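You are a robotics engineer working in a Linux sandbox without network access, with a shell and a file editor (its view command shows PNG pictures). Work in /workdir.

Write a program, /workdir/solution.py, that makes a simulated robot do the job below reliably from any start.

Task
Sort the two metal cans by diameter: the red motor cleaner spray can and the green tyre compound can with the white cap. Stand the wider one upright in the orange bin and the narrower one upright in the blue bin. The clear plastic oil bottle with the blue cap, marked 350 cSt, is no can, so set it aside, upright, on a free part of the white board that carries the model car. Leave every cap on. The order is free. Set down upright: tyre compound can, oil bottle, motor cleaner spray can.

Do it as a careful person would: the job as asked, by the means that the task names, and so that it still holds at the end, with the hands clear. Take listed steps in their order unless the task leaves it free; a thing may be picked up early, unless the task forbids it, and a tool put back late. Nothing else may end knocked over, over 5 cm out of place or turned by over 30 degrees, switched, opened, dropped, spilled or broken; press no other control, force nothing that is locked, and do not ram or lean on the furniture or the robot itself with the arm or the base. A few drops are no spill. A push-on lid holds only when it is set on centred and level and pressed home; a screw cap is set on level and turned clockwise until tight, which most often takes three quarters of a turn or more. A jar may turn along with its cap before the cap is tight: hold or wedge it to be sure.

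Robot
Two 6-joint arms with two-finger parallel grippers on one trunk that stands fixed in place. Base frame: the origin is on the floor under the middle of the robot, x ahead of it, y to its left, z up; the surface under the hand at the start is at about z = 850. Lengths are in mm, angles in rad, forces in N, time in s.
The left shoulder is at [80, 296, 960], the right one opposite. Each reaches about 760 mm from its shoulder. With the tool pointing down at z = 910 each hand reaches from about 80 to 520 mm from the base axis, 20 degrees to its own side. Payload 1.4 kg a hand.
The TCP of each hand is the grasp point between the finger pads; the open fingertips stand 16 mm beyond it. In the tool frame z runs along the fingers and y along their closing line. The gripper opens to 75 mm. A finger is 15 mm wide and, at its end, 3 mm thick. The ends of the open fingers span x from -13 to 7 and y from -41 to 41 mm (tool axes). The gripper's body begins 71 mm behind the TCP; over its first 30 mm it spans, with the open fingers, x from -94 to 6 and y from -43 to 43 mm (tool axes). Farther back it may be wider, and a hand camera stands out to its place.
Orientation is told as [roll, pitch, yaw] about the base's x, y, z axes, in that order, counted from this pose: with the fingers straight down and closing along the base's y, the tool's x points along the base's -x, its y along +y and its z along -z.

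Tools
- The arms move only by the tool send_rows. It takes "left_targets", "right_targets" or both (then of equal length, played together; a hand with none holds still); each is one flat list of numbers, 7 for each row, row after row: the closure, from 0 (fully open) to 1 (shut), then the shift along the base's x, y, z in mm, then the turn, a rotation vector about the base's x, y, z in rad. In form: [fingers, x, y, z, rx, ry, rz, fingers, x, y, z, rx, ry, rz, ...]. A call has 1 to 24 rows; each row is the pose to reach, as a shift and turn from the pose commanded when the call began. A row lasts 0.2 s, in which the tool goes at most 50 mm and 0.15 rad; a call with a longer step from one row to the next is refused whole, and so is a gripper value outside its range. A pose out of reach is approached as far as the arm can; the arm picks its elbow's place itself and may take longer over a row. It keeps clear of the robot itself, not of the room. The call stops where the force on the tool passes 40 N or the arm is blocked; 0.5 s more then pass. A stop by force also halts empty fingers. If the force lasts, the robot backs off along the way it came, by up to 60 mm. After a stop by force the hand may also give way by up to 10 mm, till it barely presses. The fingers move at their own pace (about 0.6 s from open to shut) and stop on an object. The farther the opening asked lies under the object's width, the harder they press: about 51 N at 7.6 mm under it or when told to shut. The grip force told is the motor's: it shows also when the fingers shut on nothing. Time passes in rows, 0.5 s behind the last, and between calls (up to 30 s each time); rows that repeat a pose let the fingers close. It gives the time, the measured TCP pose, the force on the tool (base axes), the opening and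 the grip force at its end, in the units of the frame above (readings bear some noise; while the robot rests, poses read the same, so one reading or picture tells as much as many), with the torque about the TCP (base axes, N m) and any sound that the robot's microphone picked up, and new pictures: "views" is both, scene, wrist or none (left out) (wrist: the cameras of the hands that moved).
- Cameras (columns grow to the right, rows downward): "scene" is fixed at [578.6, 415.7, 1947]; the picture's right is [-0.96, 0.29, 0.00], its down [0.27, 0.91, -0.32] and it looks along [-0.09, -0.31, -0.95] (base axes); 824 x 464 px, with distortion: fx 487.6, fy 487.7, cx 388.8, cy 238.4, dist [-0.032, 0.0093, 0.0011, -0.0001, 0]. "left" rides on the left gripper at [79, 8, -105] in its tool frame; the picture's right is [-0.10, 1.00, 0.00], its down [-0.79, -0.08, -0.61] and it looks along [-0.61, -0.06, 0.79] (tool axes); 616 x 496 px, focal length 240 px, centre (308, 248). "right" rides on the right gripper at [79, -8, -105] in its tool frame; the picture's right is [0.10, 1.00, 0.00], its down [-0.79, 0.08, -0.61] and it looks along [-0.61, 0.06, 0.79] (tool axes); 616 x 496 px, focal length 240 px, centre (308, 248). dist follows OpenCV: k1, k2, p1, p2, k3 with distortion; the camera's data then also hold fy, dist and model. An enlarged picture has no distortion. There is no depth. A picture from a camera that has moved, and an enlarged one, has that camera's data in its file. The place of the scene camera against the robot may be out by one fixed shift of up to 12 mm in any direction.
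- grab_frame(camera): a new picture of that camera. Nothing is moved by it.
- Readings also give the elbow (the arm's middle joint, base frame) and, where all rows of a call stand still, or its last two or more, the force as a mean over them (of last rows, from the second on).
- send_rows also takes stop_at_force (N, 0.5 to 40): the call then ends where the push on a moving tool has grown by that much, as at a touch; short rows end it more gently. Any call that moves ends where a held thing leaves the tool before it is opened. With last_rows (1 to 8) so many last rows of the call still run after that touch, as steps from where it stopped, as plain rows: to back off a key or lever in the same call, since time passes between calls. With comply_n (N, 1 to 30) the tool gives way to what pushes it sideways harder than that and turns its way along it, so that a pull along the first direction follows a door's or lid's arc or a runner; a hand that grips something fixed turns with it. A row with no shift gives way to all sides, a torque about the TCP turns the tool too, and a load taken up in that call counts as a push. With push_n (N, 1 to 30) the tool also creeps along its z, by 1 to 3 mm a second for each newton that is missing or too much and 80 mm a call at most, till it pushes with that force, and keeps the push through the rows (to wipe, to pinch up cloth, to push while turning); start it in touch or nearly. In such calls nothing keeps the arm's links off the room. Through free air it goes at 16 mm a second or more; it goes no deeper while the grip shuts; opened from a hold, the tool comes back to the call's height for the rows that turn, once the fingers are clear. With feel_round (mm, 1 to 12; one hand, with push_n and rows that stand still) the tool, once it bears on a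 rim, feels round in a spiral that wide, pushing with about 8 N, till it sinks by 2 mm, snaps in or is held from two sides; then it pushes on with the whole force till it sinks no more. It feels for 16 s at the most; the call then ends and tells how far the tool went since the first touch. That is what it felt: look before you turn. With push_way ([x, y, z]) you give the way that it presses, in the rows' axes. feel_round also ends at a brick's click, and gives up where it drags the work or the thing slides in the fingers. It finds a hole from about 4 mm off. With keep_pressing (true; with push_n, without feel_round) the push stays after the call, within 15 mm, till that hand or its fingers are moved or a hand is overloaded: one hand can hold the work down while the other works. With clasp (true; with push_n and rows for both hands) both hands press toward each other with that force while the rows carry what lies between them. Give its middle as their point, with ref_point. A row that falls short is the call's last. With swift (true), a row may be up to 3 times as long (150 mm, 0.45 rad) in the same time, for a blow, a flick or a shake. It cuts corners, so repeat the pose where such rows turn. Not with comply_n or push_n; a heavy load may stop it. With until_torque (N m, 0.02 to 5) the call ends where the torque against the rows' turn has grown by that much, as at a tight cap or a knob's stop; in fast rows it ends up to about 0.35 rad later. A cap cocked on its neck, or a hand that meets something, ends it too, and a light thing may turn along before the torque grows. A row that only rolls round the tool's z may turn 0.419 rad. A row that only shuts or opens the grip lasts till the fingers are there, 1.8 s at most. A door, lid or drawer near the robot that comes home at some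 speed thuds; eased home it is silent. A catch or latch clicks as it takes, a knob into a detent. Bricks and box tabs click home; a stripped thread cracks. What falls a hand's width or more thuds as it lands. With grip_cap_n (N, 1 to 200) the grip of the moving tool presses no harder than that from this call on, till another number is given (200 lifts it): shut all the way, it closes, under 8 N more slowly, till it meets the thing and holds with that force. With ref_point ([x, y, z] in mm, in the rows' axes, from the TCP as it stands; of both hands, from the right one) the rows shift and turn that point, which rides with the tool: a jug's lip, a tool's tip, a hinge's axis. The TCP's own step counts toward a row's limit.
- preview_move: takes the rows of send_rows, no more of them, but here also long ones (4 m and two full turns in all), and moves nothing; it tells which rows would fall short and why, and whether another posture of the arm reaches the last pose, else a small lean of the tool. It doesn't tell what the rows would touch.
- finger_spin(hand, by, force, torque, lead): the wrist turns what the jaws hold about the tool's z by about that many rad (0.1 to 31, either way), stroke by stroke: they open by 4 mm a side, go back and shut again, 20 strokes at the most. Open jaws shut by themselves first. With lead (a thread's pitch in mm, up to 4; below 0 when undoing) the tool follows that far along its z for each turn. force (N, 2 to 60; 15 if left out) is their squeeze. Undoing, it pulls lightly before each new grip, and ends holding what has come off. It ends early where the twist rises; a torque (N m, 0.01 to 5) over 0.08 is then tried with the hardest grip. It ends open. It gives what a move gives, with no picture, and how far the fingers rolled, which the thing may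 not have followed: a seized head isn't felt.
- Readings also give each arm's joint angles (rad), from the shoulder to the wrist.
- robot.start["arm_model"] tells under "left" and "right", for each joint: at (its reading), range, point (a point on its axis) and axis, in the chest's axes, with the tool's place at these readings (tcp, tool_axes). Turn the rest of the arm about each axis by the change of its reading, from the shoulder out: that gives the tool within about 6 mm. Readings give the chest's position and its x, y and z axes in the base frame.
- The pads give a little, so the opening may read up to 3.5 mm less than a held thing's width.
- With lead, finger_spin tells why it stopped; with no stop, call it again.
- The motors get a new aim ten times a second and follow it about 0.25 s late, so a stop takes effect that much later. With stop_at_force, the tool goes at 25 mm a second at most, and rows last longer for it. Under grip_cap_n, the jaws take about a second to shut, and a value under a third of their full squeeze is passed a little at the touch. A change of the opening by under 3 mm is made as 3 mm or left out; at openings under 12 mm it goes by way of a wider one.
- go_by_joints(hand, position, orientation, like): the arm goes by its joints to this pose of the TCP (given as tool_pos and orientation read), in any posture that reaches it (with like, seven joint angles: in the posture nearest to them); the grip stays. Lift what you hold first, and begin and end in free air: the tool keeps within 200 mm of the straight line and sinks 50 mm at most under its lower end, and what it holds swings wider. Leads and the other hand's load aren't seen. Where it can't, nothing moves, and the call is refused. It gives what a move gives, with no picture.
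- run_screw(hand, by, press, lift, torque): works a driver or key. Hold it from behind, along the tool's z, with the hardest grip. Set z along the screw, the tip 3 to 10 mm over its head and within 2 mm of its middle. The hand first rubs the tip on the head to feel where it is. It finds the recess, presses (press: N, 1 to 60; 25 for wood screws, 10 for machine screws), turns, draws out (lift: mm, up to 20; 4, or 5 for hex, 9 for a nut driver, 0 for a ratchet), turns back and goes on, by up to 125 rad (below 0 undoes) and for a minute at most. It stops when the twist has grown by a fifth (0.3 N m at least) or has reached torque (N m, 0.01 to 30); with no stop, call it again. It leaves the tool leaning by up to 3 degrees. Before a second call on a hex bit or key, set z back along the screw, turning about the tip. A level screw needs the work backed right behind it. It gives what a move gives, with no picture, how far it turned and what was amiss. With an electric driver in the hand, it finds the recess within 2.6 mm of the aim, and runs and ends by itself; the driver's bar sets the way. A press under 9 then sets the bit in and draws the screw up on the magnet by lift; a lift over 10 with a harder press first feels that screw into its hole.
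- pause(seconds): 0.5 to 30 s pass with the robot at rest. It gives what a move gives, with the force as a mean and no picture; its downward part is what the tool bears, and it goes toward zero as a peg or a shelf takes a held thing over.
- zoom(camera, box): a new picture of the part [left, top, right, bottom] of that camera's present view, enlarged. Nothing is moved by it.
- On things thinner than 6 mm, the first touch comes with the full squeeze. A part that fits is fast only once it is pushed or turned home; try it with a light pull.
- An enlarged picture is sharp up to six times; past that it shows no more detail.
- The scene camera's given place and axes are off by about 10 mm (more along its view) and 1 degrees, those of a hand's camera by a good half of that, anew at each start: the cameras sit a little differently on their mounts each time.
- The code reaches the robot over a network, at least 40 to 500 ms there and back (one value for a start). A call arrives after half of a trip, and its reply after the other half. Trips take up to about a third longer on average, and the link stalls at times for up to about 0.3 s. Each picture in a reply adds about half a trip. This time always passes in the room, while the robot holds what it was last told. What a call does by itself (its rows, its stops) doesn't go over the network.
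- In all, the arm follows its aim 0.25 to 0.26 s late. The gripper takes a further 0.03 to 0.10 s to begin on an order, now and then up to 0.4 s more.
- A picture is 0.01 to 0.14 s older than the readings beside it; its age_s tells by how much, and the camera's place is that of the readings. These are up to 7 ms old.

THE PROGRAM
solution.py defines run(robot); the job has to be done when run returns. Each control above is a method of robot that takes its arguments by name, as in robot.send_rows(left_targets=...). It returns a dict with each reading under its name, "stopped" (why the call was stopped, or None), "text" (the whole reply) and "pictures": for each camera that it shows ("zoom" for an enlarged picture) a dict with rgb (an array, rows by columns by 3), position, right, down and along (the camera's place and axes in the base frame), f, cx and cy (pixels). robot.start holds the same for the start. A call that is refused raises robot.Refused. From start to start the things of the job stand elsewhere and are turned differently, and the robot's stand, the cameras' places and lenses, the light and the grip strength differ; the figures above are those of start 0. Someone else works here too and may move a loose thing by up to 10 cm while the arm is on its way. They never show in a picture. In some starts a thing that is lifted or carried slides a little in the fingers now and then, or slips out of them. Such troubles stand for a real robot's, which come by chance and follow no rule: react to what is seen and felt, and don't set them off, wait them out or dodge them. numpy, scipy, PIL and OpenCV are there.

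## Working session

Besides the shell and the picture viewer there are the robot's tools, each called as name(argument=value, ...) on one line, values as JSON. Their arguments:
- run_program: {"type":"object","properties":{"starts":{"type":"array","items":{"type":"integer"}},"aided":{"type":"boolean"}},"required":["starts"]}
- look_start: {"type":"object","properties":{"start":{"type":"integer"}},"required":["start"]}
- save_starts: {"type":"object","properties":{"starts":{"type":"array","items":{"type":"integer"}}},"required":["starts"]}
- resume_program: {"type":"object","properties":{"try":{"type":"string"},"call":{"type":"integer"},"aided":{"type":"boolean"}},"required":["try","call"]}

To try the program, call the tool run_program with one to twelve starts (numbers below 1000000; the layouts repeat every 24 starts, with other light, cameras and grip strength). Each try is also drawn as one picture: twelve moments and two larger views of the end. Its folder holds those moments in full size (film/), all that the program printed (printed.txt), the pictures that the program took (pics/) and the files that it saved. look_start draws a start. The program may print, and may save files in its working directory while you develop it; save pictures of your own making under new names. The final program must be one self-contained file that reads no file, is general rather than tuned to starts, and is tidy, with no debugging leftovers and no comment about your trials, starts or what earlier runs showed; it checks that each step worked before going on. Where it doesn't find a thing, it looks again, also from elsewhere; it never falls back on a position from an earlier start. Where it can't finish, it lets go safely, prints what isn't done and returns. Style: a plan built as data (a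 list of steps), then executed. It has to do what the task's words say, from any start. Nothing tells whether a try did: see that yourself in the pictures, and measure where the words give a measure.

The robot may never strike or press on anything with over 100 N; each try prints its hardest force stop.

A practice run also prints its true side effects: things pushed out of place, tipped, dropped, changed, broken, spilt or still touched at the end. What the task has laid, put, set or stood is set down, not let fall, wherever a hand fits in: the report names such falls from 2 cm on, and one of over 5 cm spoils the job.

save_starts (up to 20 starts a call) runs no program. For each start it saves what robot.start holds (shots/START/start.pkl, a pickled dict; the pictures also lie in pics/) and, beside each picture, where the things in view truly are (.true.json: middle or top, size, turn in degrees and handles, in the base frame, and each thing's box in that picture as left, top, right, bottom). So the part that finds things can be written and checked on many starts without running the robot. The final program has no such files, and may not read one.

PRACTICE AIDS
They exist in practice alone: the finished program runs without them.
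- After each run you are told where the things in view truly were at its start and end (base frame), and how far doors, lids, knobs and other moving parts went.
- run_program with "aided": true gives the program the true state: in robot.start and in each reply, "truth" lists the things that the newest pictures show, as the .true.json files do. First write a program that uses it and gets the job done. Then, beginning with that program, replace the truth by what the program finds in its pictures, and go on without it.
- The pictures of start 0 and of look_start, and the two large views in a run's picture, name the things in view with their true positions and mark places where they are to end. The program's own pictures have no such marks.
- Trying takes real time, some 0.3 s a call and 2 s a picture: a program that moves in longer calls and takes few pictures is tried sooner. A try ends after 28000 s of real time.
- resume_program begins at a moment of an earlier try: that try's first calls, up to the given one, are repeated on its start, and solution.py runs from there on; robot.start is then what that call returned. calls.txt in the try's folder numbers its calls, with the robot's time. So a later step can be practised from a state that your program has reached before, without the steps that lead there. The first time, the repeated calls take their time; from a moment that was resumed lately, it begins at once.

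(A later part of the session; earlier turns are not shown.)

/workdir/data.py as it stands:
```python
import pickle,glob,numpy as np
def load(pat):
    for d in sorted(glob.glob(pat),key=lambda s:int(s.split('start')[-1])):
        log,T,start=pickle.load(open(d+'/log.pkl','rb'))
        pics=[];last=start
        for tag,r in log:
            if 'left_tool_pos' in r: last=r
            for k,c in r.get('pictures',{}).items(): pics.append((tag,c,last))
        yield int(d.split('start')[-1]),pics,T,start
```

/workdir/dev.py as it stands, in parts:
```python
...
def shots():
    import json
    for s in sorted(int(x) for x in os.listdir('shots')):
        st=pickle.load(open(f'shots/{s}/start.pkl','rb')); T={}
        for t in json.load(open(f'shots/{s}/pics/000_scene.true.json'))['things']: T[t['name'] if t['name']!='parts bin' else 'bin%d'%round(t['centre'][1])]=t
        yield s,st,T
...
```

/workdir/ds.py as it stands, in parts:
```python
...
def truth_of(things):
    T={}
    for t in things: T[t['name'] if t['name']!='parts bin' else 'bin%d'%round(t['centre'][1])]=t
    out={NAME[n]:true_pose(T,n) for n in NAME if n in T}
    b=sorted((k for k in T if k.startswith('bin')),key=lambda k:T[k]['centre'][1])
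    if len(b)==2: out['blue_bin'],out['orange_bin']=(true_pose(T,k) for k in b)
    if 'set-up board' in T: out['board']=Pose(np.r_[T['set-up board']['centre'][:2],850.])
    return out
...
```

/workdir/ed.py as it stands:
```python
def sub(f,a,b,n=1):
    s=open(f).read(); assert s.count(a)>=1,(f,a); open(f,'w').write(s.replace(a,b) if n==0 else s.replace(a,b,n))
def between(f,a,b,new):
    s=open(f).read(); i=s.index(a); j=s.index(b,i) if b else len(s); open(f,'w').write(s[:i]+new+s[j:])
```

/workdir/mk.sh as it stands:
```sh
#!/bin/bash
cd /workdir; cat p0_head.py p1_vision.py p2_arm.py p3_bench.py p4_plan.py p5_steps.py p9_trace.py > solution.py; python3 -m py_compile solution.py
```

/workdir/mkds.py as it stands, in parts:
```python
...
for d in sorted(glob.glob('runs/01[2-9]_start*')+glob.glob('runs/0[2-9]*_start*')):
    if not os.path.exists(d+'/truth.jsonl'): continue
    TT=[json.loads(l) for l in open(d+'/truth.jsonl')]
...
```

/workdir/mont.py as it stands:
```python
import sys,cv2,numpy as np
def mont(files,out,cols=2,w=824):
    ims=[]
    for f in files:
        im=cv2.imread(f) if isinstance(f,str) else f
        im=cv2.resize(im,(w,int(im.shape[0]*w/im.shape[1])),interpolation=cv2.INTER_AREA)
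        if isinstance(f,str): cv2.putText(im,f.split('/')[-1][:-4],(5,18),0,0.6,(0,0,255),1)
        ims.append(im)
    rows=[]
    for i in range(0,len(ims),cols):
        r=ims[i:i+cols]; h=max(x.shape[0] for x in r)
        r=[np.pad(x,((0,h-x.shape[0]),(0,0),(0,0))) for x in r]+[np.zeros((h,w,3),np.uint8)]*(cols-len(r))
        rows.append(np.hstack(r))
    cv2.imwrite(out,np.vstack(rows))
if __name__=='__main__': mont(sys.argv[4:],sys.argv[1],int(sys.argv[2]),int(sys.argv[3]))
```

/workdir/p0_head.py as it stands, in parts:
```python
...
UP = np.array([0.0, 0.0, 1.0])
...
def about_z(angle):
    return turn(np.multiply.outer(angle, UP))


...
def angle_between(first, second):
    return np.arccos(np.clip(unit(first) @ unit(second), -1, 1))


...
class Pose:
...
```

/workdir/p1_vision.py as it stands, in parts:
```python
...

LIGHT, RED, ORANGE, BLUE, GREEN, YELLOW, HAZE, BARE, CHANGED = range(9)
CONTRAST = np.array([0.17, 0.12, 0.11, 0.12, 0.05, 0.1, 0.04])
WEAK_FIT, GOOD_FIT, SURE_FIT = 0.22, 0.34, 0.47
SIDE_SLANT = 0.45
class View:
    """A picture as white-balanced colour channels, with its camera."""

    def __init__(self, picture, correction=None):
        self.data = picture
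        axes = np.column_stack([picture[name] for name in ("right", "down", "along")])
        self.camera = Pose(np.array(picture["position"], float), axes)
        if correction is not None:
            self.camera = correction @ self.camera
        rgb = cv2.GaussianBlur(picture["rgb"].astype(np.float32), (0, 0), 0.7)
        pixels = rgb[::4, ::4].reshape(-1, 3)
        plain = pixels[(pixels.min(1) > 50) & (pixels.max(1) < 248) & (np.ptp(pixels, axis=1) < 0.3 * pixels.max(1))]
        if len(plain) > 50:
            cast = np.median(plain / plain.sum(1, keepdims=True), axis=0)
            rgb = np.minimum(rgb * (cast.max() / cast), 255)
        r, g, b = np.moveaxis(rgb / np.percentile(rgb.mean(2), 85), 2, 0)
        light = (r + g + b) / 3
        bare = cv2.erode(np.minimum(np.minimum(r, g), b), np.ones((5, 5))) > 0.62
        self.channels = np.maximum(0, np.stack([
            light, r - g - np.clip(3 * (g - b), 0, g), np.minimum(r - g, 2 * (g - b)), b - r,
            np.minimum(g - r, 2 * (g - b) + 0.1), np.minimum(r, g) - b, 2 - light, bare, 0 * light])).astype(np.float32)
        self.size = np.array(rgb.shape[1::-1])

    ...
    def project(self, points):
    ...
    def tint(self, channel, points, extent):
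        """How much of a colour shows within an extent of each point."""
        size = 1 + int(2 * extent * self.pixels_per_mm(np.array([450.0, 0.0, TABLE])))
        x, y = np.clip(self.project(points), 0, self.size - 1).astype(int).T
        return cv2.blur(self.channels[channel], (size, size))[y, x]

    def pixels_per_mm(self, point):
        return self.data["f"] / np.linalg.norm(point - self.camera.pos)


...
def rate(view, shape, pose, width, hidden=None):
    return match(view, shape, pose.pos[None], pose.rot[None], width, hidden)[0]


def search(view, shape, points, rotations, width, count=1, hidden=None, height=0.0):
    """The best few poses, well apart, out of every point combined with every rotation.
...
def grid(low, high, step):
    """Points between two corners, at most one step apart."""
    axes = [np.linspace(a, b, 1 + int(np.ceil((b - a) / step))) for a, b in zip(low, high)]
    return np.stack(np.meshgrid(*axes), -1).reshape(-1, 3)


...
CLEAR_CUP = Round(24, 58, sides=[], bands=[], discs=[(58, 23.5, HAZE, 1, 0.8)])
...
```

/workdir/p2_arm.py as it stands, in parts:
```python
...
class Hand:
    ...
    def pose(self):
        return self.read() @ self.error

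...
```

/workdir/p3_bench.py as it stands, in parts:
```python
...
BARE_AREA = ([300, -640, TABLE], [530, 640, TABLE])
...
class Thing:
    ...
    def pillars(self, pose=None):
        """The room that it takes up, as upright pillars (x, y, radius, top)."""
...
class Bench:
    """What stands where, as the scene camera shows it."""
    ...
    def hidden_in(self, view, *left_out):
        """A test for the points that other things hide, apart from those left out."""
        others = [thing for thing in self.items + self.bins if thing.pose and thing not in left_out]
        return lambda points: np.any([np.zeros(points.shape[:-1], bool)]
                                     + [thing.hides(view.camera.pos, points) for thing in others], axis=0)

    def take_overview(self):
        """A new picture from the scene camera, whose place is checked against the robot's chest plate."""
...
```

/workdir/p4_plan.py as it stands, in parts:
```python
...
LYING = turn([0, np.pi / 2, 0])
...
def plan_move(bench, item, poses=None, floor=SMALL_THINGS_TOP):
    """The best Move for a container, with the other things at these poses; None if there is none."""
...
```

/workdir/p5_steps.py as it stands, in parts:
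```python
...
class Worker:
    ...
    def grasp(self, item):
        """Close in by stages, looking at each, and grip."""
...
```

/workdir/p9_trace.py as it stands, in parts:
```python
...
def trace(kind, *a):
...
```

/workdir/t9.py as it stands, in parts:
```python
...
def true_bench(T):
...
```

```bash
cd /workdir && for d in 016_start2 016_start6 016_start16 016_start13 016_start18; do echo == $d; n=$(grep -n "^DROP" runs/$d/trace.txt | head -1 | cut -d: -f1); tail -n +$n runs/$d/trace.txt | grep "^truth\|^DROP\|^move\|^SETB\|^sight" | cut -c1-140 | awk '/^move/{k++} {a[NR]=$0} END{for(i=1;i<=NR;i++) if (i<=4 || i>NR-7) print a[i]}'; done
```

```text
== 016_start2
DROP oil bottle -0.45
truth ('damper oi', [449.0, 89.0, 869.0], 49.0, 90)
SETBACK test drop
truth ('motor cle', [345.0, 292.0, 947.0], 18.0, 9)
sight 60 orange bin off 5 [ 4.3 -3.1 -8.3] [-0.4 -0.1  0.6] score 0.75 err [-3.7  3.2 -6. ] [ 1.5  0.4 -0.7]
truth ('motor cle', [355.0, 330.0, 995.0], -57.0, 1)
sight 62 orange bin off 4 [1.8 3.6 5.4] [ 0.7 -0.5 -0.4] score 0.69 err [-0.   1.7 -2.2] [ 1.7  1.1 -1.3]
sight 64 orange bin off 1 [0.5 0.8 0.2] [ 0.  -0.1  0.1] score 0.68 err [ 0.2  1.  -2.2] [ 1.8  1.2 -1.3]
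truth ('motor cle', [362.0, 331.0, 969.0], -56.0, 0)
sight 66 orange bin off 0 [0.3 0.2 0.7] [ 0.  -0.1  0.2] score 0.69 err [ 0.8  0.9 -1.7] [ 1.9  1.3 -1.1]
truth ('motor cle', [364.0, 332.0, 944.0], -56.0, 1)
== 016_start6
DROP oil bottle -0.45
truth ('damper oi', [401.0, -150.0, 869.0], -65.0, 90)
SETBACK test drop
move right pitch 0.74 grasp [ 450.4 -291.2  881.4] swing 0.05 target [ 350.  -282.6  850. ] cost 135.2 None 855.0
sight 48 tyre compo off 1 [-0.2 -1.  -0.7] [-0.   0.1 -0.1] score 0.3 err [-2.8  7.3  0.4] [ 0.9 -0.2 -0.6]
SETBACK the tyre compound can is not where it was
SETBACK there is no clear way to take the oil bottle
SETBACK there is no clear way to take the oil bottle
SETBACK there is no clear way to take the oil bottle
SETBACK there is no clear way to take the oil bottle
SETBACK there is no clear way to take the oil bottle
== 016_start16
DROP oil bottle -0.45
truth ('damper oi', [345.0, -169.0, 869.0], -67.0, 90)
SETBACK test drop
move right pitch 0.8 grasp [ 324.6 -179.4  914. ] swing -1.02 target [ 641.8 -193.1  866.4] cost 23.9 white board 898.0
SETBACK the oil bottle is not where it was
move right pitch 0.8 grasp [ 324.7 -179.4  914. ] swing -1.02 target [ 641.8 -193.   866.4] cost 25.4 white board 898.0
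sight 38 oil bottle off 21 [-22.8   8.4 -13.1] [0.9 3.3 0. ] score 0.15 err [-17.8   6.   -2.3] [-1.4 -8.3 -0.7]
SETBACK the oil bottle is not where it was
move right pitch 0.8 grasp [ 324.6 -179.5  914. ] swing -1.02 target [ 641.8 -193.   866.4] cost 25.4 white board 898.0
sight 39 oil bottle off 15 [-16.9   5.9 -13.9] [ 0.8  2.6 -0. ] score 0.11 err [-15.2   5.5  -6.3] [-1.1 -7.7 -0.9]
SETBACK the oil bottle is not where it was
== 016_start13
DROP oil bottle -0.45
truth ('damper oi', [395.0, 49.0, 869.0], 67.0, 90)
SETBACK test drop
SETBACK there is no clear way to take the oil bottle
SETBACK there is no clear way to take the oil bottle
SETBACK there is no clear way to take the oil bottle
SETBACK there is no clear way to take the oil bottle
SETBACK there is no clear way to take the oil bottle
== 016_start18
DROP motor cleaner spray can -0.45
truth ('motor cle', [420.0, 171.0, 883.0], 63.0, 90) ('bin247', [253.0, 247.0, 451.0], 166.0, 45)
truth ('motor cle', [434.0, 197.0, 883.0], 63.0, 90) ('bin606', [218.0, 606.0, 25.0], 32.0, 0)
SETBACK test drop
truth ('damper oi', [593.0, -209.0, 1000.0], -68.0, 1)
sight 34 white boar off 6 [ 5.4 -4.9  8.4] [-0.9 -0.5 -0.4] score 0.86 err [10.5 -3.9  9.7] [ 0.6 -1.3 -1.9]
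truth ('damper oi', [645.0, -204.0, 956.0], -68.0, 0)
sight 36 white boar off 3 [-2.6 -0.3 -2.3] [-0.8  0.4 -0.3] score 0.8 err [ 9.3 -6.4 11.2] [-0.1 -1.9 -1.6]
truth ('damper oi', [646.0, -205.0, 922.0], -69.0, 1)
sight 39 motor clea off 2 [ 1.5 -0.5 -0.9] [-0.1 -0.3 -0.2] score 0.66 err [-3.8 -3.  -3.1] [ 1.7  0.9 -4.8]
sight 40 motor clea off 8 [-0.6 10.  11.9] [ 0.2 -1.9  1.5] score 0.86 err [13.8 -8.9 11.4] [ 0.6 -0.  -0.3]
```

```bash
cd /workdir && d=016_start2; n=$(grep -n "^DROP" runs/$d/trace.txt | head -1 | cut -d: -f1); tail -n +$n runs/$d/trace.txt | grep "^truth\|^move\|^SETB\|^sight.*oil\|^inspect oil\|^step app" | cut -c1-150 | head -36; cat t9.py | head -40
```

```text
truth ('damper oi', [449.0, 89.0, 869.0], 49.0, 90)
SETBACK test drop
truth ('motor cle', [345.0, 292.0, 947.0], 18.0, 9)
truth ('motor cle', [357.0, 360.0, 916.0], -1.0, 69) ('bin278', [361.0, 332.0, 875.0], 155.0, 0)
inspect oil bottle [511.84  37.37 849.99] [-0.   -0.01  1.  ] -0.01
inspect oil bottle [424.33  96.18 850.  ] [0. 0. 1.] 0.55
inspect oil bottle [470.1  55.8 850. ] [0. 0. 1.] 0.24
inspect oil bottle [403.84 -78.21 850.01] [-0. -0.  1.] 0.37
inspect oil bottle [ 382.71 -118.63  850.  ] [-0.  0.  1.] 0.27
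step approach oil bottle
move left pitch 0.8 grasp [424.5  96.3 914. ] swing -0.08 target [639.  205.6 867.7] cost 18.2 white board 898.0
sight 39 oil bottle off 25 [-23.9  16.7 -23.5] [2.4 3.5 0. ] score 0.25 err [-18.3  -0.5  -5.9] [ 1.4 -6.5 -0.7]
SETBACK the oil bottle is not where it was
inspect oil bottle [424.42  96.39 849.99] [ 0. -0.  1.] 0.55
step approach oil bottle
move left pitch 0.8 grasp [424.5  96.2 914. ] swing -0.08 target [638.9 205.6 867.8] cost 18.1 white board 898.0
sight 40 oil bottle off 29 [-27.7  18.8 -21.5] [ 2.9  3.6 -0.1] score 0.27 err [-19.3   1.1  -1.9] [ 1.6 -6.8 -1. ]
SETBACK the oil bottle is not where it was
inspect oil bottle [424.46  96.49 849.99] [ 0. -0.  1.] 0.55
step approach oil bottle
move left pitch 0.8 grasp [424.5  96.3 914. ] swing -0.08 target [638.9 205.6 867.8] cost 18.1 white board 898.0
sight 41 oil bottle off 28 [-26.6  17.8 -21.1] [ 2.8  3.5 -0.1] score 0.26 err [-18.4   1.   -2.5] [ 1.5 -6.7 -0.9]
SETBACK the oil bottle is not where it was
inspect oil bottle [424.54  96.44 849.99] [ 0. -0.  1.] 0.55
step approach oil bottle
move left pitch 0.8 grasp [424.5  96.3 914. ] swing -0.08 target [638.9 205.6 867.8] cost 18.2 white board 898.0
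sight 42 oil bottle off 26 [-25.7  16.6 -23.1] [ 2.5  3.6 -0. ] score 0.26 err [-18.7   0.9  -4.6] [ 1.4 -6.6 -0.7]
SETBACK the oil bottle is not where it was
inspect oil bottle [424.54  96.35 849.98] [-0. -0.  1.] 0.55
step approach oil bottle
move left pitch 0.8 grasp [424.5  96.3 914. ] swing -0.08 target [638.9 205.6 867.8] cost 18.3 white board 898.0
sight 43 oil bottle off 27 [-26.4  17.9 -22.2] [ 2.8  3.6 -0.1] score 0.26 err [-19.    0.7  -3.3] [ 1.5 -6.7 -0.9]
SETBACK the oil bottle is not where it was
inspect oil bottle [424.42  96.46 850.  ] [ 0. -0.  1.] 0.55
step approach motor cleaner spray can
move left pitch 0.09 grasp [360.3 390.9 934.1] swing 0.95 target [385. 500. 850.] cost 112.3 None 855.0
from dev import *
import time
def true_bench(T):
    b=Bench(None)
    bins=sorted([k for k in T if k.startswith('bin')],key=lambda k:-T[k]['centre'][1])
    for t,n in zip(b.items+b.bins,list(SH)+bins): t.pose=true_pose(T,n)
    by=T['set-up board']['centre'][1]; b.board.pose=Pose(np.array([808,by,850.]))
    b.clutter=np.array([(x,by+y,4,CAR_TOP) for x in np.arange(622,920,6) for y in np.arange(-62,63,6) if abs(y)<40 or 630<x<665 or x>700])
    b.cups=np.array([[380,by+20,24,908.]])
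    b.board_spots=[np.array([x,by+y,867.]) for x,y in ((641,105),(641,-105),(632,84),(632,-84),(664,106),(664,-106))]
    b.assign_goals(); return b
if __name__=='__main__':
  for s,st,T in shots():
    if s>23: break
    t0=time.time(); b=true_bench(T); poses={}; out=[]
    for it in choose_order(b,b.items):
        m=plan_move(b,it,poses); poses[it]=m.target
        tool=m.target@(m.grasp.inverse()@it.pose).inverse()
        out.append('%s %s p%.2f c%.0f%s'%(it.name[:3],m.side[0],angle_between(m.grasp.axis,-UP),m.cost,'' if m.goal else ' STOP'))
    print(s,'%.0fs'%(time.time()-t0),' | '.join(out),flush=True)
  for sd in SIDE: print(strain(sd,np.array([250.,230*SIDE[sd],1060]),aim(0,.4)), strain(sd,Hand(None,sd,{}).rest.pos,Hand(None,sd,{}).rest.rot))
```

```bash
cd /workdir && d=016_start2; grep -A16 "^DROP" runs/$d/trace.txt | cut -c1-120; grep "^move" runs/$d/trace.txt | head -4 | cut -c1-130; cd runs/016_start6; python3 ../../mont.py ../../v/a.png 3 620 fit044* ../016_start2/fit039* ../016_start18/fit039*
```

```text
DROP oil bottle -0.45
truth ('damper oi', [449.0, 89.0, 869.0], 49.0, 90)
send l 165.3 [504.4  83.6 968.3] F [2.7, -1.7, -1.3] gap 75.0 0.0 
send l 166.5 [467.7 122.  995.5] F [4.5, -1.6, -0.7] gap 75.0 0.1 
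send l 168.3 [465.6 122.4 993.1] F [3.9, -0.7, 0.5] gap 0.0 38.9 
SETBACK test drop
step put_back
send l 170.0 [465.1 122.6 992.4] F [1.8, -1.1, -0.8] gap 24.9 0.0 
step withdraw
truth ('motor cle', [345.0, 292.0, 947.0], 18.0, 9)
send l 171.6 [ 443.8  144.2 1008.1] F [3.2, -2.0, -0.5] gap 24.9 0.1 
truth ('motor cle', [357.0, 360.0, 916.0], -1.0, 69) ('bin278', [361.0, 332.0, 875.0], 155.0, 0)
send l 173.2 [ 396.7  191.2 1019. ] F [1.9, -1.2, 0.6] gap 24.9 0.0 
step retire
route [ 216.  346. 1130.] [ 170.  540. 1130.]
send l 176.1 [ 213.6  348.  1128.8] F [0.4, -1.6, -0.9] gap 24.9 0.1 
send l 178.7 [ 170.5  537.7 1130.3] F [-1.6, 1.5, 0.8] gap 24.9 0.1 
move left pitch 0.7 grasp [514.8 144.9 972.1] swing -0.05 target [349.6 279.2 853. ] cost 0.9 orange bin 898.0
move right pitch 0.62 grasp [522.8 -79.4 904. ] swing -0.05 target [343.6 -76.  852.7] cost 5.8 blue bin 898.0
move left pitch 0.8 grasp [525.5  60.5 914.1] swing -0.31 target [639.  205.6 867.8] cost 19.1 white board 898.0
move left pitch 0.8 grasp [424.5  96.3 914. ] swing -0.08 target [639.  205.6 867.7] cost 18.2 white board 898.0
```

View /workdir/v/a.png

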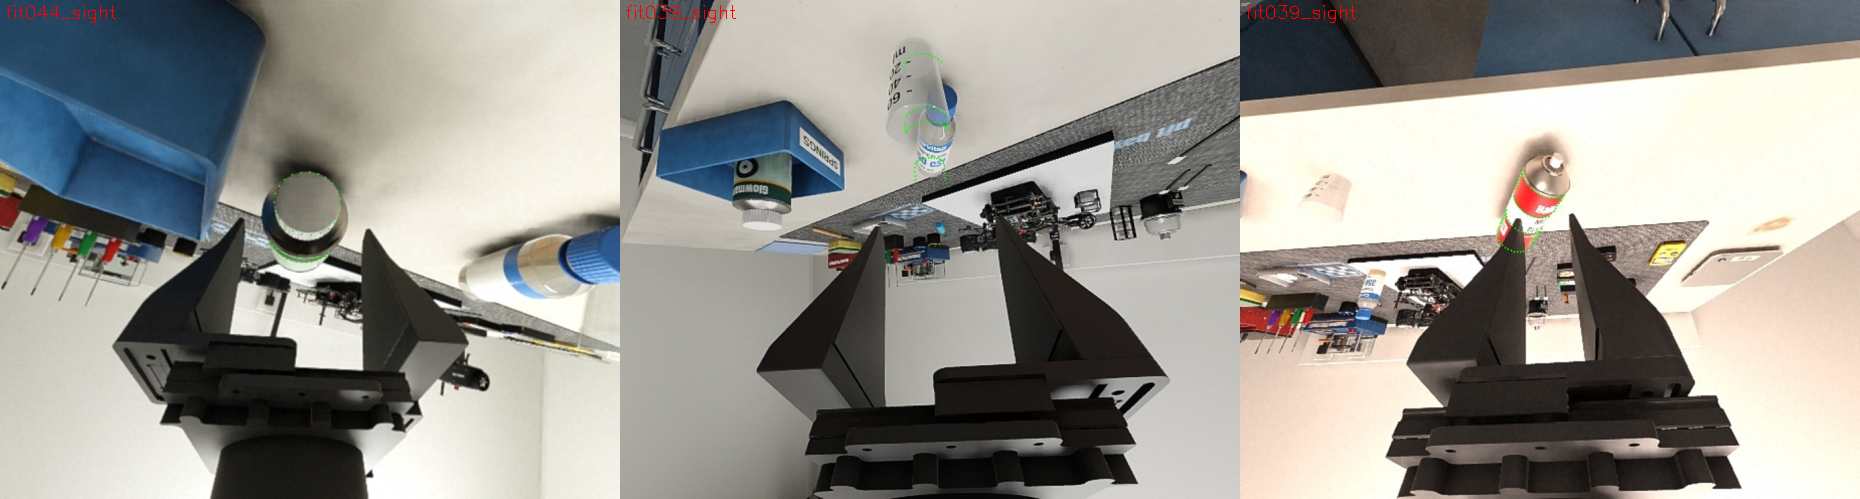

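```bash
cd /workdir && cat dev.py | head -30; cat > t17.py <<'EOF'
from t9 import *
import sys, multiprocessing as mp
S={s:T for s,st,T in shots() if s<=23}
def case(k):
    rng=np.random.default_rng(k); s=sorted(S)[k%len(S)]; b=true_bench(S[s]); it=b.items[[1,2,1,2,0][k%5]]
    o=it.pose.pos.copy()
    for other in b.items:
        if other is not it: other.pose=Pose(b.board_spots[0] if other is b.bottle else other.goal.pose.pos+3*UP)
    room=b.room(without=it)
    for _ in range(200):
        a=rng.uniform(0,2*np.pi); d=np.array([np.cos(a),np.sin(a),0]); rot=about_z(a+rng.normal()*0.5)@LYING
        mid=o+d*(it.shape.height/2+rng.uniform(0,40)); mid[2]=850+it.shape.radius
        it.pose=Pose(mid-it.shape.height/2*rot[:,2],rot); P=it.pillars()
        if (cdist(P[:,:2],room.pillars[:,:2])-room.pillars[:,2]).min()>it.shape.radius+1 and P[:,0].max()<598-it.shape.radius*0.5: break
    else: return None
    t0=time.process_time(); out=[]; desc='%d s%d %s mid %s yaw %.0f'%(k,s,it.name[:4],mid[:2].round(),np.degrees(np.arctan2(rot[1,2],rot[0,2])))
    for n in range(4):
        m=plan_move(b,it)
        if m is None: out.append('NONE'); break
        it.pose=m.target; out.append('%s p%.2f c%.0f %s'%(m.side[0],angle_between(m.grasp.axis,-UP),m.cost,'GOAL' if m.goal else 'up' if it.standing else 'lay'))
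        if m.goal: break
    return desc+' %.0fs '%(time.process_time()-t0)+' | '.join(out)
if __name__=='__main__':
    ks=[int(x) for x in sys.argv[2:]] or range(int(sys.argv[1]))
    with mp.Pool(2) as p: R=[r for r in p.map(case,ks,1) if r]
    open('t17.out','w').write('\n'.join(R))
    bad=[r for r in R if 'GOAL' not in r]
    print(len(R),'bad',len(bad),'lay',sum('lay' in r for r in R),'time max',max(int(r.split('s ')[-2].split()[-1]) if 0 else int(__import__('re').search(r' (\d+)s ',r)[1]) for r in R)); print('\n'.join(bad[:25]))
EOF
./mk.sh; time python3 t17.py 60
```

```text
import sys,os,pickle,glob
exec(''.join(open('/workdir/'+f).read() for f in ('p0_head.py','p1_vision.py','p2_arm.py','p3_bench.py','p4_plan.py','p5_steps.py'))); trace=lambda *a:None
from mont import mont
from data import load
np.set_printoptions(precision=1,suppress=True,linewidth=200)
def tool(r,h): return Pose(np.array(r[h+'_tool_pos'],float), Rotation.from_euler('xyz',r[h+'_orientation']).as_matrix()@DOWN)
COL=[(0,255,0),(255,255,0),(255,255,0),(0,255,255),(255,0,255),(255,0,0)]
def draw(view,items,S=3,pad=25,size=None):
    im=cv2.resize(view.data['rgb'][...,::-1],None,fx=S,fy=S,interpolation=cv2.INTER_CUBIC); al=[]
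    for shape,pose in items:
        P,_,_,seen=(x[0] for x in placed_edges(view,shape,pose.pos[None],pose.rot[None]))
        uv=(view.project(P[seen])+0.5)*S-0.5; al.append(uv)
        for q,ch in zip(uv,shape.channel[seen]): cv2.circle(im,tuple(np.round(q*16).astype(int)),20,COL[ch],-1,cv2.LINE_AA,4)
    al=np.vstack(al)
    if pad is None or not len(al): return im
    c=(al.min(0)+al.max(0))/2; w=np.ptp(al,axis=0).max()/2+pad*S
    return cv2.getRectSubPix(im,(int(2*w),int(2*w)),tuple(float(x) for x in c))
def residuals(view,shape,pose,span=3):
    P,N,T,seen=(x[0] for x in placed_edges(view,shape,pose.pos[None],pose.rot[None]))
    px=view.project(P); n=unit(view.project(P+T)-px)[:,::-1]*[1,-1]
    g=((view.project(P+N)-px)*n).sum(1); n*=np.sign(g)[:,None]; g=np.abs(g)+1e-6
    st=np.linspace(-span,span,61); L=px[:,None]+(st[None,:,None]*g[:,None,None])*n[:,None]
    rise=view.sample(shape.channel[:,None],L+1.2*n[:,None])-view.sample(shape.channel[:,None],L-1.2*n[:,None])
    b=rise.argmax(1); s=rise.max(1)/CONTRAST[shape.channel]
    return np.where(seen&(s>0.3),st[b],np.nan), np.where(seen,s,np.nan)
SH={'motor cleaner can':SPRAY_CAN,'tyre compound can':TYRE_CAN,'damper oil bottle':OIL_BOTTLE}
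def mount(c,r,h):
    v=View(c); t=tool(r,h); F=Fingers()
    p=search(v,F,t.pos+grid([-15]*3,[15]*3,3),t.rot,2)[0]
    p,sc=fit(v,F,p,[8]*3+[.01]*3,prior=t)
60 bad 0 lay 13 time max 12

real	2m15.461s
user	4m21.234s
sys	0m1.564s
```

```bash
cd /workdir && for d in 016_start13 016_start6; do n=$(grep -n "^DROP" runs/$d/trace.txt | head -1 | cut -d: -f1); tail -n +$n runs/$d/trace.txt | grep "^inspect oil\|^cups" | cut -c1-120 | head -13; done; grep lay t17.out | cut -c1-150 | head -14
```

```text
inspect oil bottle [436.25  36.44 850.  ] [-0.  0.  1.] 0.37
inspect oil bottle [378.91  53.6  850.01] [-0.02  0.03  1.  ] 0.37
inspect oil bottle [423.47  36.99 850.  ] [-0. -0.  1.] 0.11
inspect oil bottle [ 455.08 -127.65  850.  ] [-0.  0.  1.] 0.33
inspect oil bottle [ 384.32 -150.17  853.  ] [0. 0. 1.] 0.33
inspect oil bottle [441.84  27.36 868.38] [-0.92  0.39  0.  ] 0.78
inspect oil bottle [299.11 110.75 868.42] [ 0.79 -0.61  0.  ] 0.35
inspect oil bottle [ 515.27 -147.69  868.31] [-0.95 -0.3   0.  ] 0.42
inspect oil bottle [447.52  25.53 888.66] [-0.92  0.39  0.04] 0.67
inspect oil bottle [326.68  88.1  859.68] [ 0.43 -0.27  0.86] 0.61
cups [[381.0, 115.0], [506.0, 112.0], [455.0, 22.0]]
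inspect oil bottle [441.96  27.66 868.35] [-0.92  0.39  0.01] 0.78
cups [[381.0, 115.0], [506.0, 112.0], [455.0, 22.0]]
inspect oil bottle [ 466.92 -107.08  850.  ] [-0.  0.  1.] 0.01
inspect oil bottle [ 369.11 -182.28  849.99] [-0.  0.  1.] 0.44
inspect oil bottle [ 404.72 -160.16  850.  ] [0. 0. 1.] 0.3
inspect oil bottle [ 377.86 -421.41  853.  ] [0. 0. 1.] 0.25
inspect oil bottle [ 494.7  -430.76  853.  ] [-0.  0.  1.] 0.29
inspect oil bottle [ 450.02 -121.67  868.72] [-0.91 -0.41  0.  ] 0.84
inspect oil bottle [ 294.92 -187.57  868.5 ] [0.9  0.43 0.  ] 0.52
inspect oil bottle [ 296.34 -402.78  868.59] [ 1.   -0.07 -0.  ] 0.27
inspect oil bottle [ 444.6  -125.26  875.5 ] [-0.83 -0.46  0.32] 0.68
inspect oil bottle [ 306.09 -171.76  859.67] [ 0.56 -0.07  0.82] 0.28
cups [[381.0, -76.0], [458.0, -130.0]]
inspect oil bottle [ 449.84 -121.33  868.74] [-0.91 -0.42 -0.  ] 0.84
cups [[381.0, -76.0], [458.0, -130.0]]
25 s3 tyre mid [ 560. -333.] yaw 58 5s r p0.27 c373 lay | r p0.72 c117 up | r p0.60 c3 GOAL
28 s6 oil  mid [ 507. -170.] yaw -50 7s r p0.18 c356 lay | r p0.72 c120 up | r p0.80 c18 GOAL
31 s9 oil  mid [ 524. -212.] yaw -27 8s r p0.33 c384 lay | r p0.57 c138 up | r p0.80 c18 GOAL
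33 s13 oil  mid [371.  53.] yaw 144 7s l p0.33 c341 lay | l p0.87 c120 up | l p0.80 c13 GOAL
36 s16 oil  mid [452. -58.] yaw 57 12s r p0.33 c397 lay | r p0.27 c334 lay | r p0.72 c125 up | r p0.80 c18 GOAL
41 s21 oil  mid [ 510. -124.] yaw -9 6s r p0.33 c394 lay | l p0.74 c140 up | r p0.80 c19 GOAL
45 s1 tyre mid [ 560. -102.] yaw -72 6s r p0.47 c341 lay | r p0.89 c123 up | r p0.60 c2 GOAL
47 s3 tyre mid [ 527. -446.] yaw -90 6s r p0.20 c338 lay | r p0.87 c115 up | r p0.70 c5 GOAL
50 s6 tyre mid [ 524. -217.] yaw 57 7s r p0.33 c371 lay | r p0.72 c125 up | r p0.60 c7 GOAL
51 s7 oil  mid [546. 130.] yaw 71 6s l p0.33 c351 lay | l p0.72 c137 up | l p0.80 c14 GOAL
53 s9 oil  mid [ 526. -159.] yaw -19 10s r p0.33 c387 lay | r p0.27 c334 lay | r p0.87 c120 up | r p0.80 c18 GOAL
55 s13 tyre mid [540.  -3.] yaw 47 5s l p0.41 c352 lay | l p0.74 c129 up | r p0.70 c2 GOAL
58 s16 oil  mid [ 473. -173.] yaw -33 9s r p0.18 c380 lay | r p0.27 c334 lay | r p0.72 c125 up | r p0.80 c18 GOAL
```

```bash
cd /workdir && for f in runs/01[456]*/trace.txt; do echo $(echo $f | cut -d/ -f2) $(grep "^cups" $f | uniq | sed 's/\.0//g; s/cups//' | tr '\n' ' '); done
```

```text
014_start13 [[390, 112], [506, 112]]
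014_start15 [[381, -76]]
014_start16 []
014_start17 [[393, 106], [372, 130]]
014_start18 [[381, -82], [491, -94]]
014_start6 [[381, -76]]
015_start0 [[381, 163], [476, 301]]
015_start14 []
015_start19 [[381, 217], [467, 157]] [[381, 217], [467, 157], [491, 163]]
015_start2 [[381, 118]]
015_start20 [[381, 118], [464, 100]]
015_start21 [[384, -79]]
015_start22 []
015_start23 [[381, 121]]
015_start4 [[384, 217]]
015_start8 [[384, -76]]
016_start0 [[381, 163], [476, 301]]
016_start13 [[381, 115], [506, 112]] [[381, 115], [506, 112], [455, 22]]
016_start16 []
016_start18 [[381, -82], [491, -94]]
016_start2 [[381, 118]] [[381, 118], [476, 58]]
016_start6 [[381, -76]] [[381, -76], [458, -130]]
```

```bash
cd /workdir && ls runs/014_start16/pics | head -8; cat ds.py | head -40; cat > t18.py <<'EOF'
from dev import *
import json,re
def pic(f):
    d=json.load(open(f[:-4]+'.json')); d['rgb']=cv2.imread(f)[...,::-1].copy(); return d
def run_views(d):
    sc=sorted(glob.glob(d+'/pics/*_scene.png'))
    class R:
        def grab_frame(s,camera): return {'pictures':{'scene':pic([f for f in sc if not os.path.basename(f).startswith('000')][0])}}
    b=Bench(R()); b.take_overview()
    T={}
    for l in open(d+'/truth.jsonl'):
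        for t in json.loads(l)[1]: T.setdefault(t['name'],t)
    return b,T
if __name__=='__main__':
  ims=[]
  for d in sorted(glob.glob('runs/01[45]_*')):
    b,T=run_views(d); c=np.array([380,T['set-up board']['centre'][1]+20,879.])
    best=None
    for f in sorted(glob.glob(d+'/pics/*_zoom.png'))[:30]:
        v=View(pic(f),b.correction); q=v.project(c); s=v.pixels_per_mm(c)
        if (q>40*s).all() and (q<v.size-40*s).all() and s<2.2: best=(v,q,s); break
    if not best: print(d,'none'); continue
    v,q,s=best; im=cv2.getRectSubPix(v.data['rgb'][...,::-1].copy(),(int(130*s),)*2,tuple(map(float,q)))
    im=cv2.resize(im,(230,230),interpolation=cv2.INTER_CUBIC); cv2.putText(im,d[14:]+' %.1f'%s,(2,14),0,.5,(0,0,255)); ims.append(im)
  while len(ims)%8: ims.append(ims[0]*0)
  cv2.imwrite('v/a.png',np.vstack([np.hstack(ims[i:i+8]) for i in range(0,len(ims),8)]))
EOF
python3 t18.py
```

```text
000_left.json
000_left.png
000_right.json
000_right.png
000_scene.json
000_scene.png
009_left.json
009_left.png
from t11 import *
import functools
NAME={'motor cleaner can':'spray_can','tyre compound can':'tyre_can','damper oil bottle':'bottle'}
def truth_of(things):
    T={}
    for t in things: T[t['name'] if t['name']!='parts bin' else 'bin%d'%round(t['centre'][1])]=t
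    out={NAME[n]:true_pose(T,n) for n in NAME if n in T}
    b=sorted((k for k in T if k.startswith('bin')),key=lambda k:T[k]['centre'][1])
    if len(b)==2: out['blue_bin'],out['orange_bin']=(true_pose(T,k) for k in b)
    if 'set-up board' in T: out['board']=Pose(np.r_[T['set-up board']['centre'][:2],850.])
    return out
_C=pickle.load(open('corr.pkl','rb')) if os.path.exists('corr.pkl') else {}
def corr(d):
    if d not in _C:
        c=corr_of(d); _C[d]=(c.pos,c.rot); pickle.dump(_C,open('corr.pkl','wb'))
    return Pose(*_C[d])
def firsts():
    seen=set()
    for d in sorted(glob.glob('runs/0[1-9]*_start*'))[::-1]+['runs/008_start0','runs/007_start2']:
        s=int(d.split('start')[1])
        if s in seen or len(glob.glob(d+'/pics/*_scene.json'))<2: continue
        f=f'shots/{s}/pics/000_scene.true.json'
        if not os.path.exists(f):
            f=f'shots/{s%24}/pics/000_scene.true.json'
        seen.add(s)
        yield s,d,View(pic(sorted(glob.glob(d+'/pics/*_scene.json'))[1]),corr(d)),truth_of(json.load(open(f))['things'])
```

View /workdir/v/a.png

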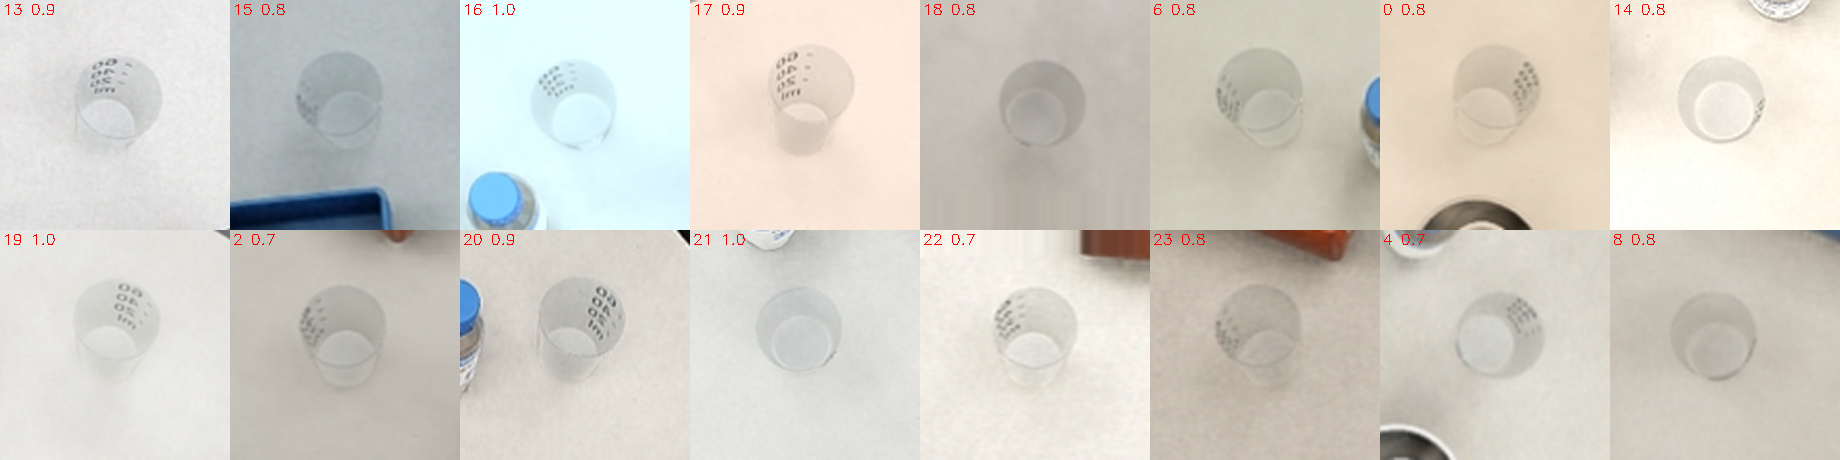

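```bash
cd /workdir && cat > t19.py <<'EOF'
from t18 import *
from ds import truth_of
for d in sorted(glob.glob('runs/01[1-5]_*')):
    if d[5:8] in ('012','013'): continue
    b,T=run_views(d); c=np.array([380,T['set-up board']['centre'][1]+20,850.]); s=int(d.split('start')[1])
    tr=truth_of(json.load(open(f'shots/{s}/pics/000_scene.true.json'))['things'])
    for k,p in tr.items(): getattr(b,k).pose=p
    view=b.overview; pts=grid(*BARE_AREA,3)
    rgb=view.channels; view.channels[BARE]=(rgb[LIGHT]>0.6)&(rgb[RED:HAZE].max(0)<0.15)
    pts=pts[view.tint(BARE,pts+58*UP,30)>0.8]
    P=b.room().pillars; pts=pts[(cdist(pts[:,:2],P[:,:2])-P[:,2]).min(1)>15]
    hid=b.hidden_in(view); pts=pts[~hid(pts+58*UP)]
    out=[]
    Z=[View(pic(f),b.correction) for f in sorted(glob.glob(d+'/pics/*_zoom.png'))[:22]]
    for pose in search(view,CLEAR_CUP,pts,np.eye(3),3,count=3,hidden=hid):
        m=pose.pos+40*UP; z=[v for v in Z if (v.project(m)>32*v.pixels_per_mm(m)).all() and (v.project(m)<v.size-32*v.pixels_per_mm(m)).all()]
        sc=None
        if z:
            v=max(z,key=lambda v:v.pixels_per_mm(m)); g,=search(v,CLEAR_CUP,pose.pos+grid([-15,-15,0],[15,15,0],1.5),np.eye(3),2,hidden=b.hidden_in(v)); sc=rate(v,CLEAR_CUP,g,2,b.hidden_in(v))
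        out.append('%s%3.0f %.2f %.2f'%('*' if np.linalg.norm(pose.pos-c)<20 else ' ',np.linalg.norm((g if z else pose).pos-c),rate(view,CLEAR_CUP,pose,3,hid),sc or 0))
    print(d[5:].ljust(12),' | '.join(out))
EOF
python3 t19.py
```

```text
Traceback (most recent call last):
  File "/workdir/t19.py", line 5, in <module>
    b,T=run_views(d); c=np.array([380,T['set-up board']['centre'][1]+20,850.]); s=int(d.split('start')[1])
        ~~~~~~~~~^^^
  File "/workdir/t18.py", line 11, in run_views
    for l in open(d+'/truth.jsonl'):
             ~~~~^^^^^^^^^^^^^^^^^^
FileNotFoundError: [Errno 2] No such file or directory: 'runs/011_start1/truth.jsonl'
```

```bash
cd /workdir && sed -i "s#runs/01\[1-5\]_\*#runs/01[45]_*#" t19.py && python3 t19.py
```

```text
014_start13  *  3 0.57 0.66 |  114 0.47 0.55 |  140 0.37 0.60
014_start15   111 0.81 0.70 | *  4 0.72 0.79 |  114 0.40 0.58
014_start16  *  4 0.23 0.24 |  175 0.15 0.59 |   28 0.15 0.15
014_start17  *  2 0.56 0.54 |  161 0.50 0.52 | *  2 0.49 0.53
014_start18   164 0.82 0.77 |  164 0.73 0.78 | *  2 0.67 0.81
014_start6   *  5 0.67 0.81 |  213 0.48 0.67 |   80 0.39 0.54
015_start0   *  7 0.69 0.73 |  146 0.48 0.42 |  184 0.46 0.49
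015_start14    83 0.34 0.55 |  239 0.23 0.58 |  268 0.21 0.35
015_start19  *  4 0.66 0.69 |  119 0.46 0.45 |  189 0.26 0.37
015_start2    138 0.60 0.68 | *  1 0.58 0.74 |  175 0.31 0.46
015_start20  *  4 0.68 0.71 |  184 0.46 0.58 |  300 0.45 0.59
015_start21  *  5 0.71 0.80 |  150 0.67 0.69 |  151 0.43 0.58
015_start22   223 0.44 0.59 | *  2 0.32 0.54 |  271 0.26 0.68
015_start23   137 0.64 0.66 | *  1 0.63 0.78 |   18 0.33 0.46
015_start4   *  4 0.69 0.83 |   87 0.40 0.35 |  182 0.31 0.61
015_start8   *  4 0.76 0.82 |  121 0.61 0.61 |  219 0.43 0.71
```

```bash
cd /workdir && cat > /tmp/e3.py <<'EOF'
from ed import *
between('p1_vision.py','LIGHT, RED, ORANGE','WEAK_FIT','''LIGHT, RED, ORANGE, BLUE, GREEN, YELLOW, HAZE, CHANGED = range(8)
CONTRAST = np.array([0.17, 0.12, 0.11, 0.12, 0.05, 0.1, 0.025])
''')
between('p1_vision.py','        pixels = rgb[::4, ::4]','        self.size =','''        grey = rgb.mean(2) / np.percentile(rgb.mean(2), 85)
        pixels = rgb[::4, ::4].reshape(-1, 3)
        plain = pixels[(pixels.min(1) > 50) & (pixels.max(1) < 248) & (np.ptp(pixels, axis=1) < 0.3 * pixels.max(1))]
        if len(plain) > 50:
            cast = np.median(plain / plain.sum(1, keepdims=True), axis=0)
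            rgb = np.minimum(rgb * (cast.max() / cast), 255)
        r, g, b = np.moveaxis(rgb / np.percentile(rgb.mean(2), 85), 2, 0)
        bare = cv2.erode(np.minimum(np.minimum(r, g), b), np.ones((5, 5))) > 0.6
        ground = cv2.blur(grey * bare, (31, 31)) / (cv2.blur(bare * 1.0, (31, 31)) + 1e-3)
        self.channels = np.maximum(0, np.stack([
            (r + g + b) / 3, r - g - np.clip(3 * (g - b), 0, g), np.minimum(r - g, 2 * (g - b)), b - r,
            np.minimum(g - r, 2 * (g - b) + 0.1), np.minimum(r, g) - b, 1 + bare * (ground - grey), 0 * r])).astype(np.float32)
''')
sub('p1_vision.py','"""A picture as white-balanced colour channels, with its camera."""','''"""A picture as white-balanced colour channels, with its camera.

    HAZE is the slight darkening that clear plastic brings to a light surface.
    """''')
EOF
python3 /tmp/e3.py; cat > t19.py <<'EOF'
from t18 import *
from ds import truth_of
for d in sorted(glob.glob('runs/01[45]_*')):
    b,T=run_views(d); c=np.array([380,T['set-up board']['centre'][1]+20,850.]); s=int(d.split('start')[1])
    tr=truth_of(json.load(open(f'shots/{s}/pics/000_scene.true.json'))['things'])
    for k,p in tr.items(): getattr(b,k).pose=p
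    view=b.overview; pts=grid(*BARE_AREA,3)
    P=b.room().pillars; pts=pts[(cdist(pts[:,:2],P[:,:2])-P[:,2]).min(1)>15]
    out=[]
    Z=[View(pic(f),b.correction) for f in sorted(glob.glob(d+'/pics/*_zoom.png'))[:22]]
    for pose in search(view,CLEAR_CUP,pts,np.eye(3),3,count=3):
        m=pose.pos+40*UP; z=[v for v in Z if (v.project(m)>32*v.pixels_per_mm(m)).all() and (v.project(m)<v.size-32*v.pixels_per_mm(m)).all()]
        sc=None
        if z:
            v=max(z,key=lambda v:v.pixels_per_mm(m)); g,=search(v,CLEAR_CUP,pose.pos+grid([-15,-15,0],[15,15,0],1.5),np.eye(3),2); sc=rate(v,CLEAR_CUP,g,2)
        out.append('%s%3.0f %.2f %.2f'%('*' if np.linalg.norm(pose.pos-c)<20 else ' ',np.linalg.norm((g if z else pose).pos-c),rate(view,CLEAR_CUP,pose,3),sc or 0))
    print(d[5:].ljust(12),' | '.join(out))
EOF
python3 t19.py
```

```text
014_start13  *  3 0.74 0.59 |  136 0.58 0.29 | *  3 0.55 0.50
014_start15  *  4 0.75 0.80 |  121 0.57 0.35 |  186 0.57 0.24
014_start16  *  2 0.66 0.58 |  185 0.39 0.21 |  129 0.39 0.23
014_start17  *  4 0.71 0.50 |   19 0.64 0.42 |  156 0.58 0.26
014_start18   119 0.76 0.51 | *  2 0.73 0.84 |  237 0.52 0.43
014_start6   *  5 0.74 0.82 |  325 0.56 0.33 |   83 0.56 0.43
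015_start0   *  8 0.70 0.74 |  291 0.52 0.16 |  369 0.45 0.22
015_start14   249 0.48 0.24 |   83 0.42 0.30 | *  6 0.41 0.86
015_start19  *  4 0.76 0.68 |  119 0.55 0.26 |  270 0.48 0.22
015_start2   *  1 0.63 0.71 |  164 0.51 0.29 |   84 0.46 0.21
015_start20  *  4 0.72 0.67 |  204 0.54 0.29 |  294 0.46 0.37
015_start21  *  5 0.81 0.82 |  132 0.46 0.21 |  157 0.46 0.21
015_start22   253 0.48 0.18 | *  2 0.47 0.61 |  162 0.45 0.33
015_start23  *  1 0.70 0.83 |  475 0.53 0.00 |  430 0.53 0.00
015_start4   *  4 0.81 0.80 |   83 0.51 0.29 |  262 0.46 0.22
015_start8   *  4 0.87 0.76 |  224 0.55 0.20 |  132 0.52 0.22
```

```bash
cd /workdir && python3 - <<'EOF'
import glob,re,numpy as np
n=0
for f in sorted(glob.glob('runs/01[0-6]_*/trace.txt')):
    step=''
    for l in open(f):
        if l.startswith('step'): step=l.split()[1]
        if l.startswith('load'):
            m=re.search(r'slid \[(.*?)\] \[(.*?)\] score (\S+)',l)
            if not m: continue
            d=np.array(m[1].split(),float); n+=1
            if abs(d[2])>3.5 and float(m[3])>0.45: print(f[5:-10],step,l.strip()[:100])
print(n)
EOF
```

```text
010_start1 set_down load 26 oil bottle slid [ 1.4  1.5 -4.9] [ 1.2 -1.6 -0. ] score 0.69
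010_start2 carry load 9 motor clea slid [-0.9  0.  -7.2] [-0.   0.1  0. ] score 0.68
010_start2 carry load 23 tyre compo slid [ 0.4  0.4 -4.4] [-0.6 -0.6 -0. ] score 0.68
010_start3 lift load 36 oil bottle slid [ -0.8   2.4 -17.3] [ 1.7 -0.3 -0. ] score 0.62
011_start1 lift load 36 motor clea slid [ -8.6  -4.2 -14.3] [ 0.2 -2.3 -0.1] score 0.68
011_start1 carry load 132 motor clea slid [-0.1  0.5 -4.2] [ 0.3 -0.1 -0. ] score 0.63
011_start1 set_down load 140 motor clea slid [ 0.1  1.2 -6.6] [ 0.5 -0.5  0. ] score 0.68
011_start3 carry load 26 tyre compo slid [ 0.8 -0.8 -5.2] [1.6 1.1 0.1] score 0.72
011_start7 lift load 6 motor clea slid [-1.3  0.6 -3.7] [0.1 0.1 0. ] score 0.68
012_start12 carry load 10 motor clea slid [ 0.8  1.  -5. ] [ 0.7 -0.3 -0. ] score 0.59
012_start12 lift load 21 oil bottle slid [  1.7   0.4 -11.9] [-0.1 -0.9  0. ] score 0.61
013_start1 lift load 25 oil bottle slid [  3.4  -0.6 -13.6] [-0.9 -1.3  0. ] score 0.79
013_start1 carry load 26 oil bottle slid [ 3.1  0.  -8.7] [ 0.2 -2.8  0. ] score 0.8
013_start12 carry load 28 tyre compo slid [-2.6 -1.6 -4.4] [-1.2  2.   0. ] score 0.78
014_start13 lift load 37 oil bottle slid [  2.2  -2.  -22.7] [-0.4 -0.3  0.1] score 0.79
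014_start13 carry load 38 oil bottle slid [ 0.6 -0.8 -4.3] [-0.6 -1.5 -0. ] score 0.8
014_start16 carry load 7 motor clea slid [-0.8 -0.  -7.1] [-0.   0.1  0. ] score 0.81
015_start14 lift load 6 motor clea slid [-21.1   4.1 -24.3] [0.2 0.  0. ] score 0.83
015_start14 lift load 28 oil bottle slid [ 0.2  0.2 -4.9] [-0.3 -1.3 -0. ] score 0.67
015_start2 lift load 7 motor clea slid [-11.7   6.5 -18.7] [-0.1 -0.9 -0. ] score 0.84
015_start20 set_down load 45 tyre compo slid [ 0.5  1.3 -5.6] [2.3 0.7 0. ] score 0.46
015_start20 lift load 52 tyre compo slid [ 1.8  0.5 -4. ] [-1.9  4.5  0. ] score 0.71
015_start23 lift load 7 motor clea slid [ -7.    3.2 -12. ] [-0.1 -2.3 -0. ] score 0.82
015_start23 lift load 22 oil bottle slid [ -1.6  -1.3 -17.4] [-1.1  1.   0. ] score 0.82
015_start8 lift load 6 motor clea slid [ -7.9   6.4 -16.6] [-0.7 -1.8  0. ] score 0.82
016_start16 lift load 34 oil bottle slid [  2.1  -0.1 -11.5] [ 1.5 -3.5  0. ] score 0.76
016_start2 lift load 38 oil bottle slid [  2.4   2.  -14.5] [-0.1 -0.5  0. ] score 0.8
016_start2 carry load 50 motor clea slid [ -0.5  -2.5 -87.6] [-0.7  0.1 -0. ] score 0.74
710
```

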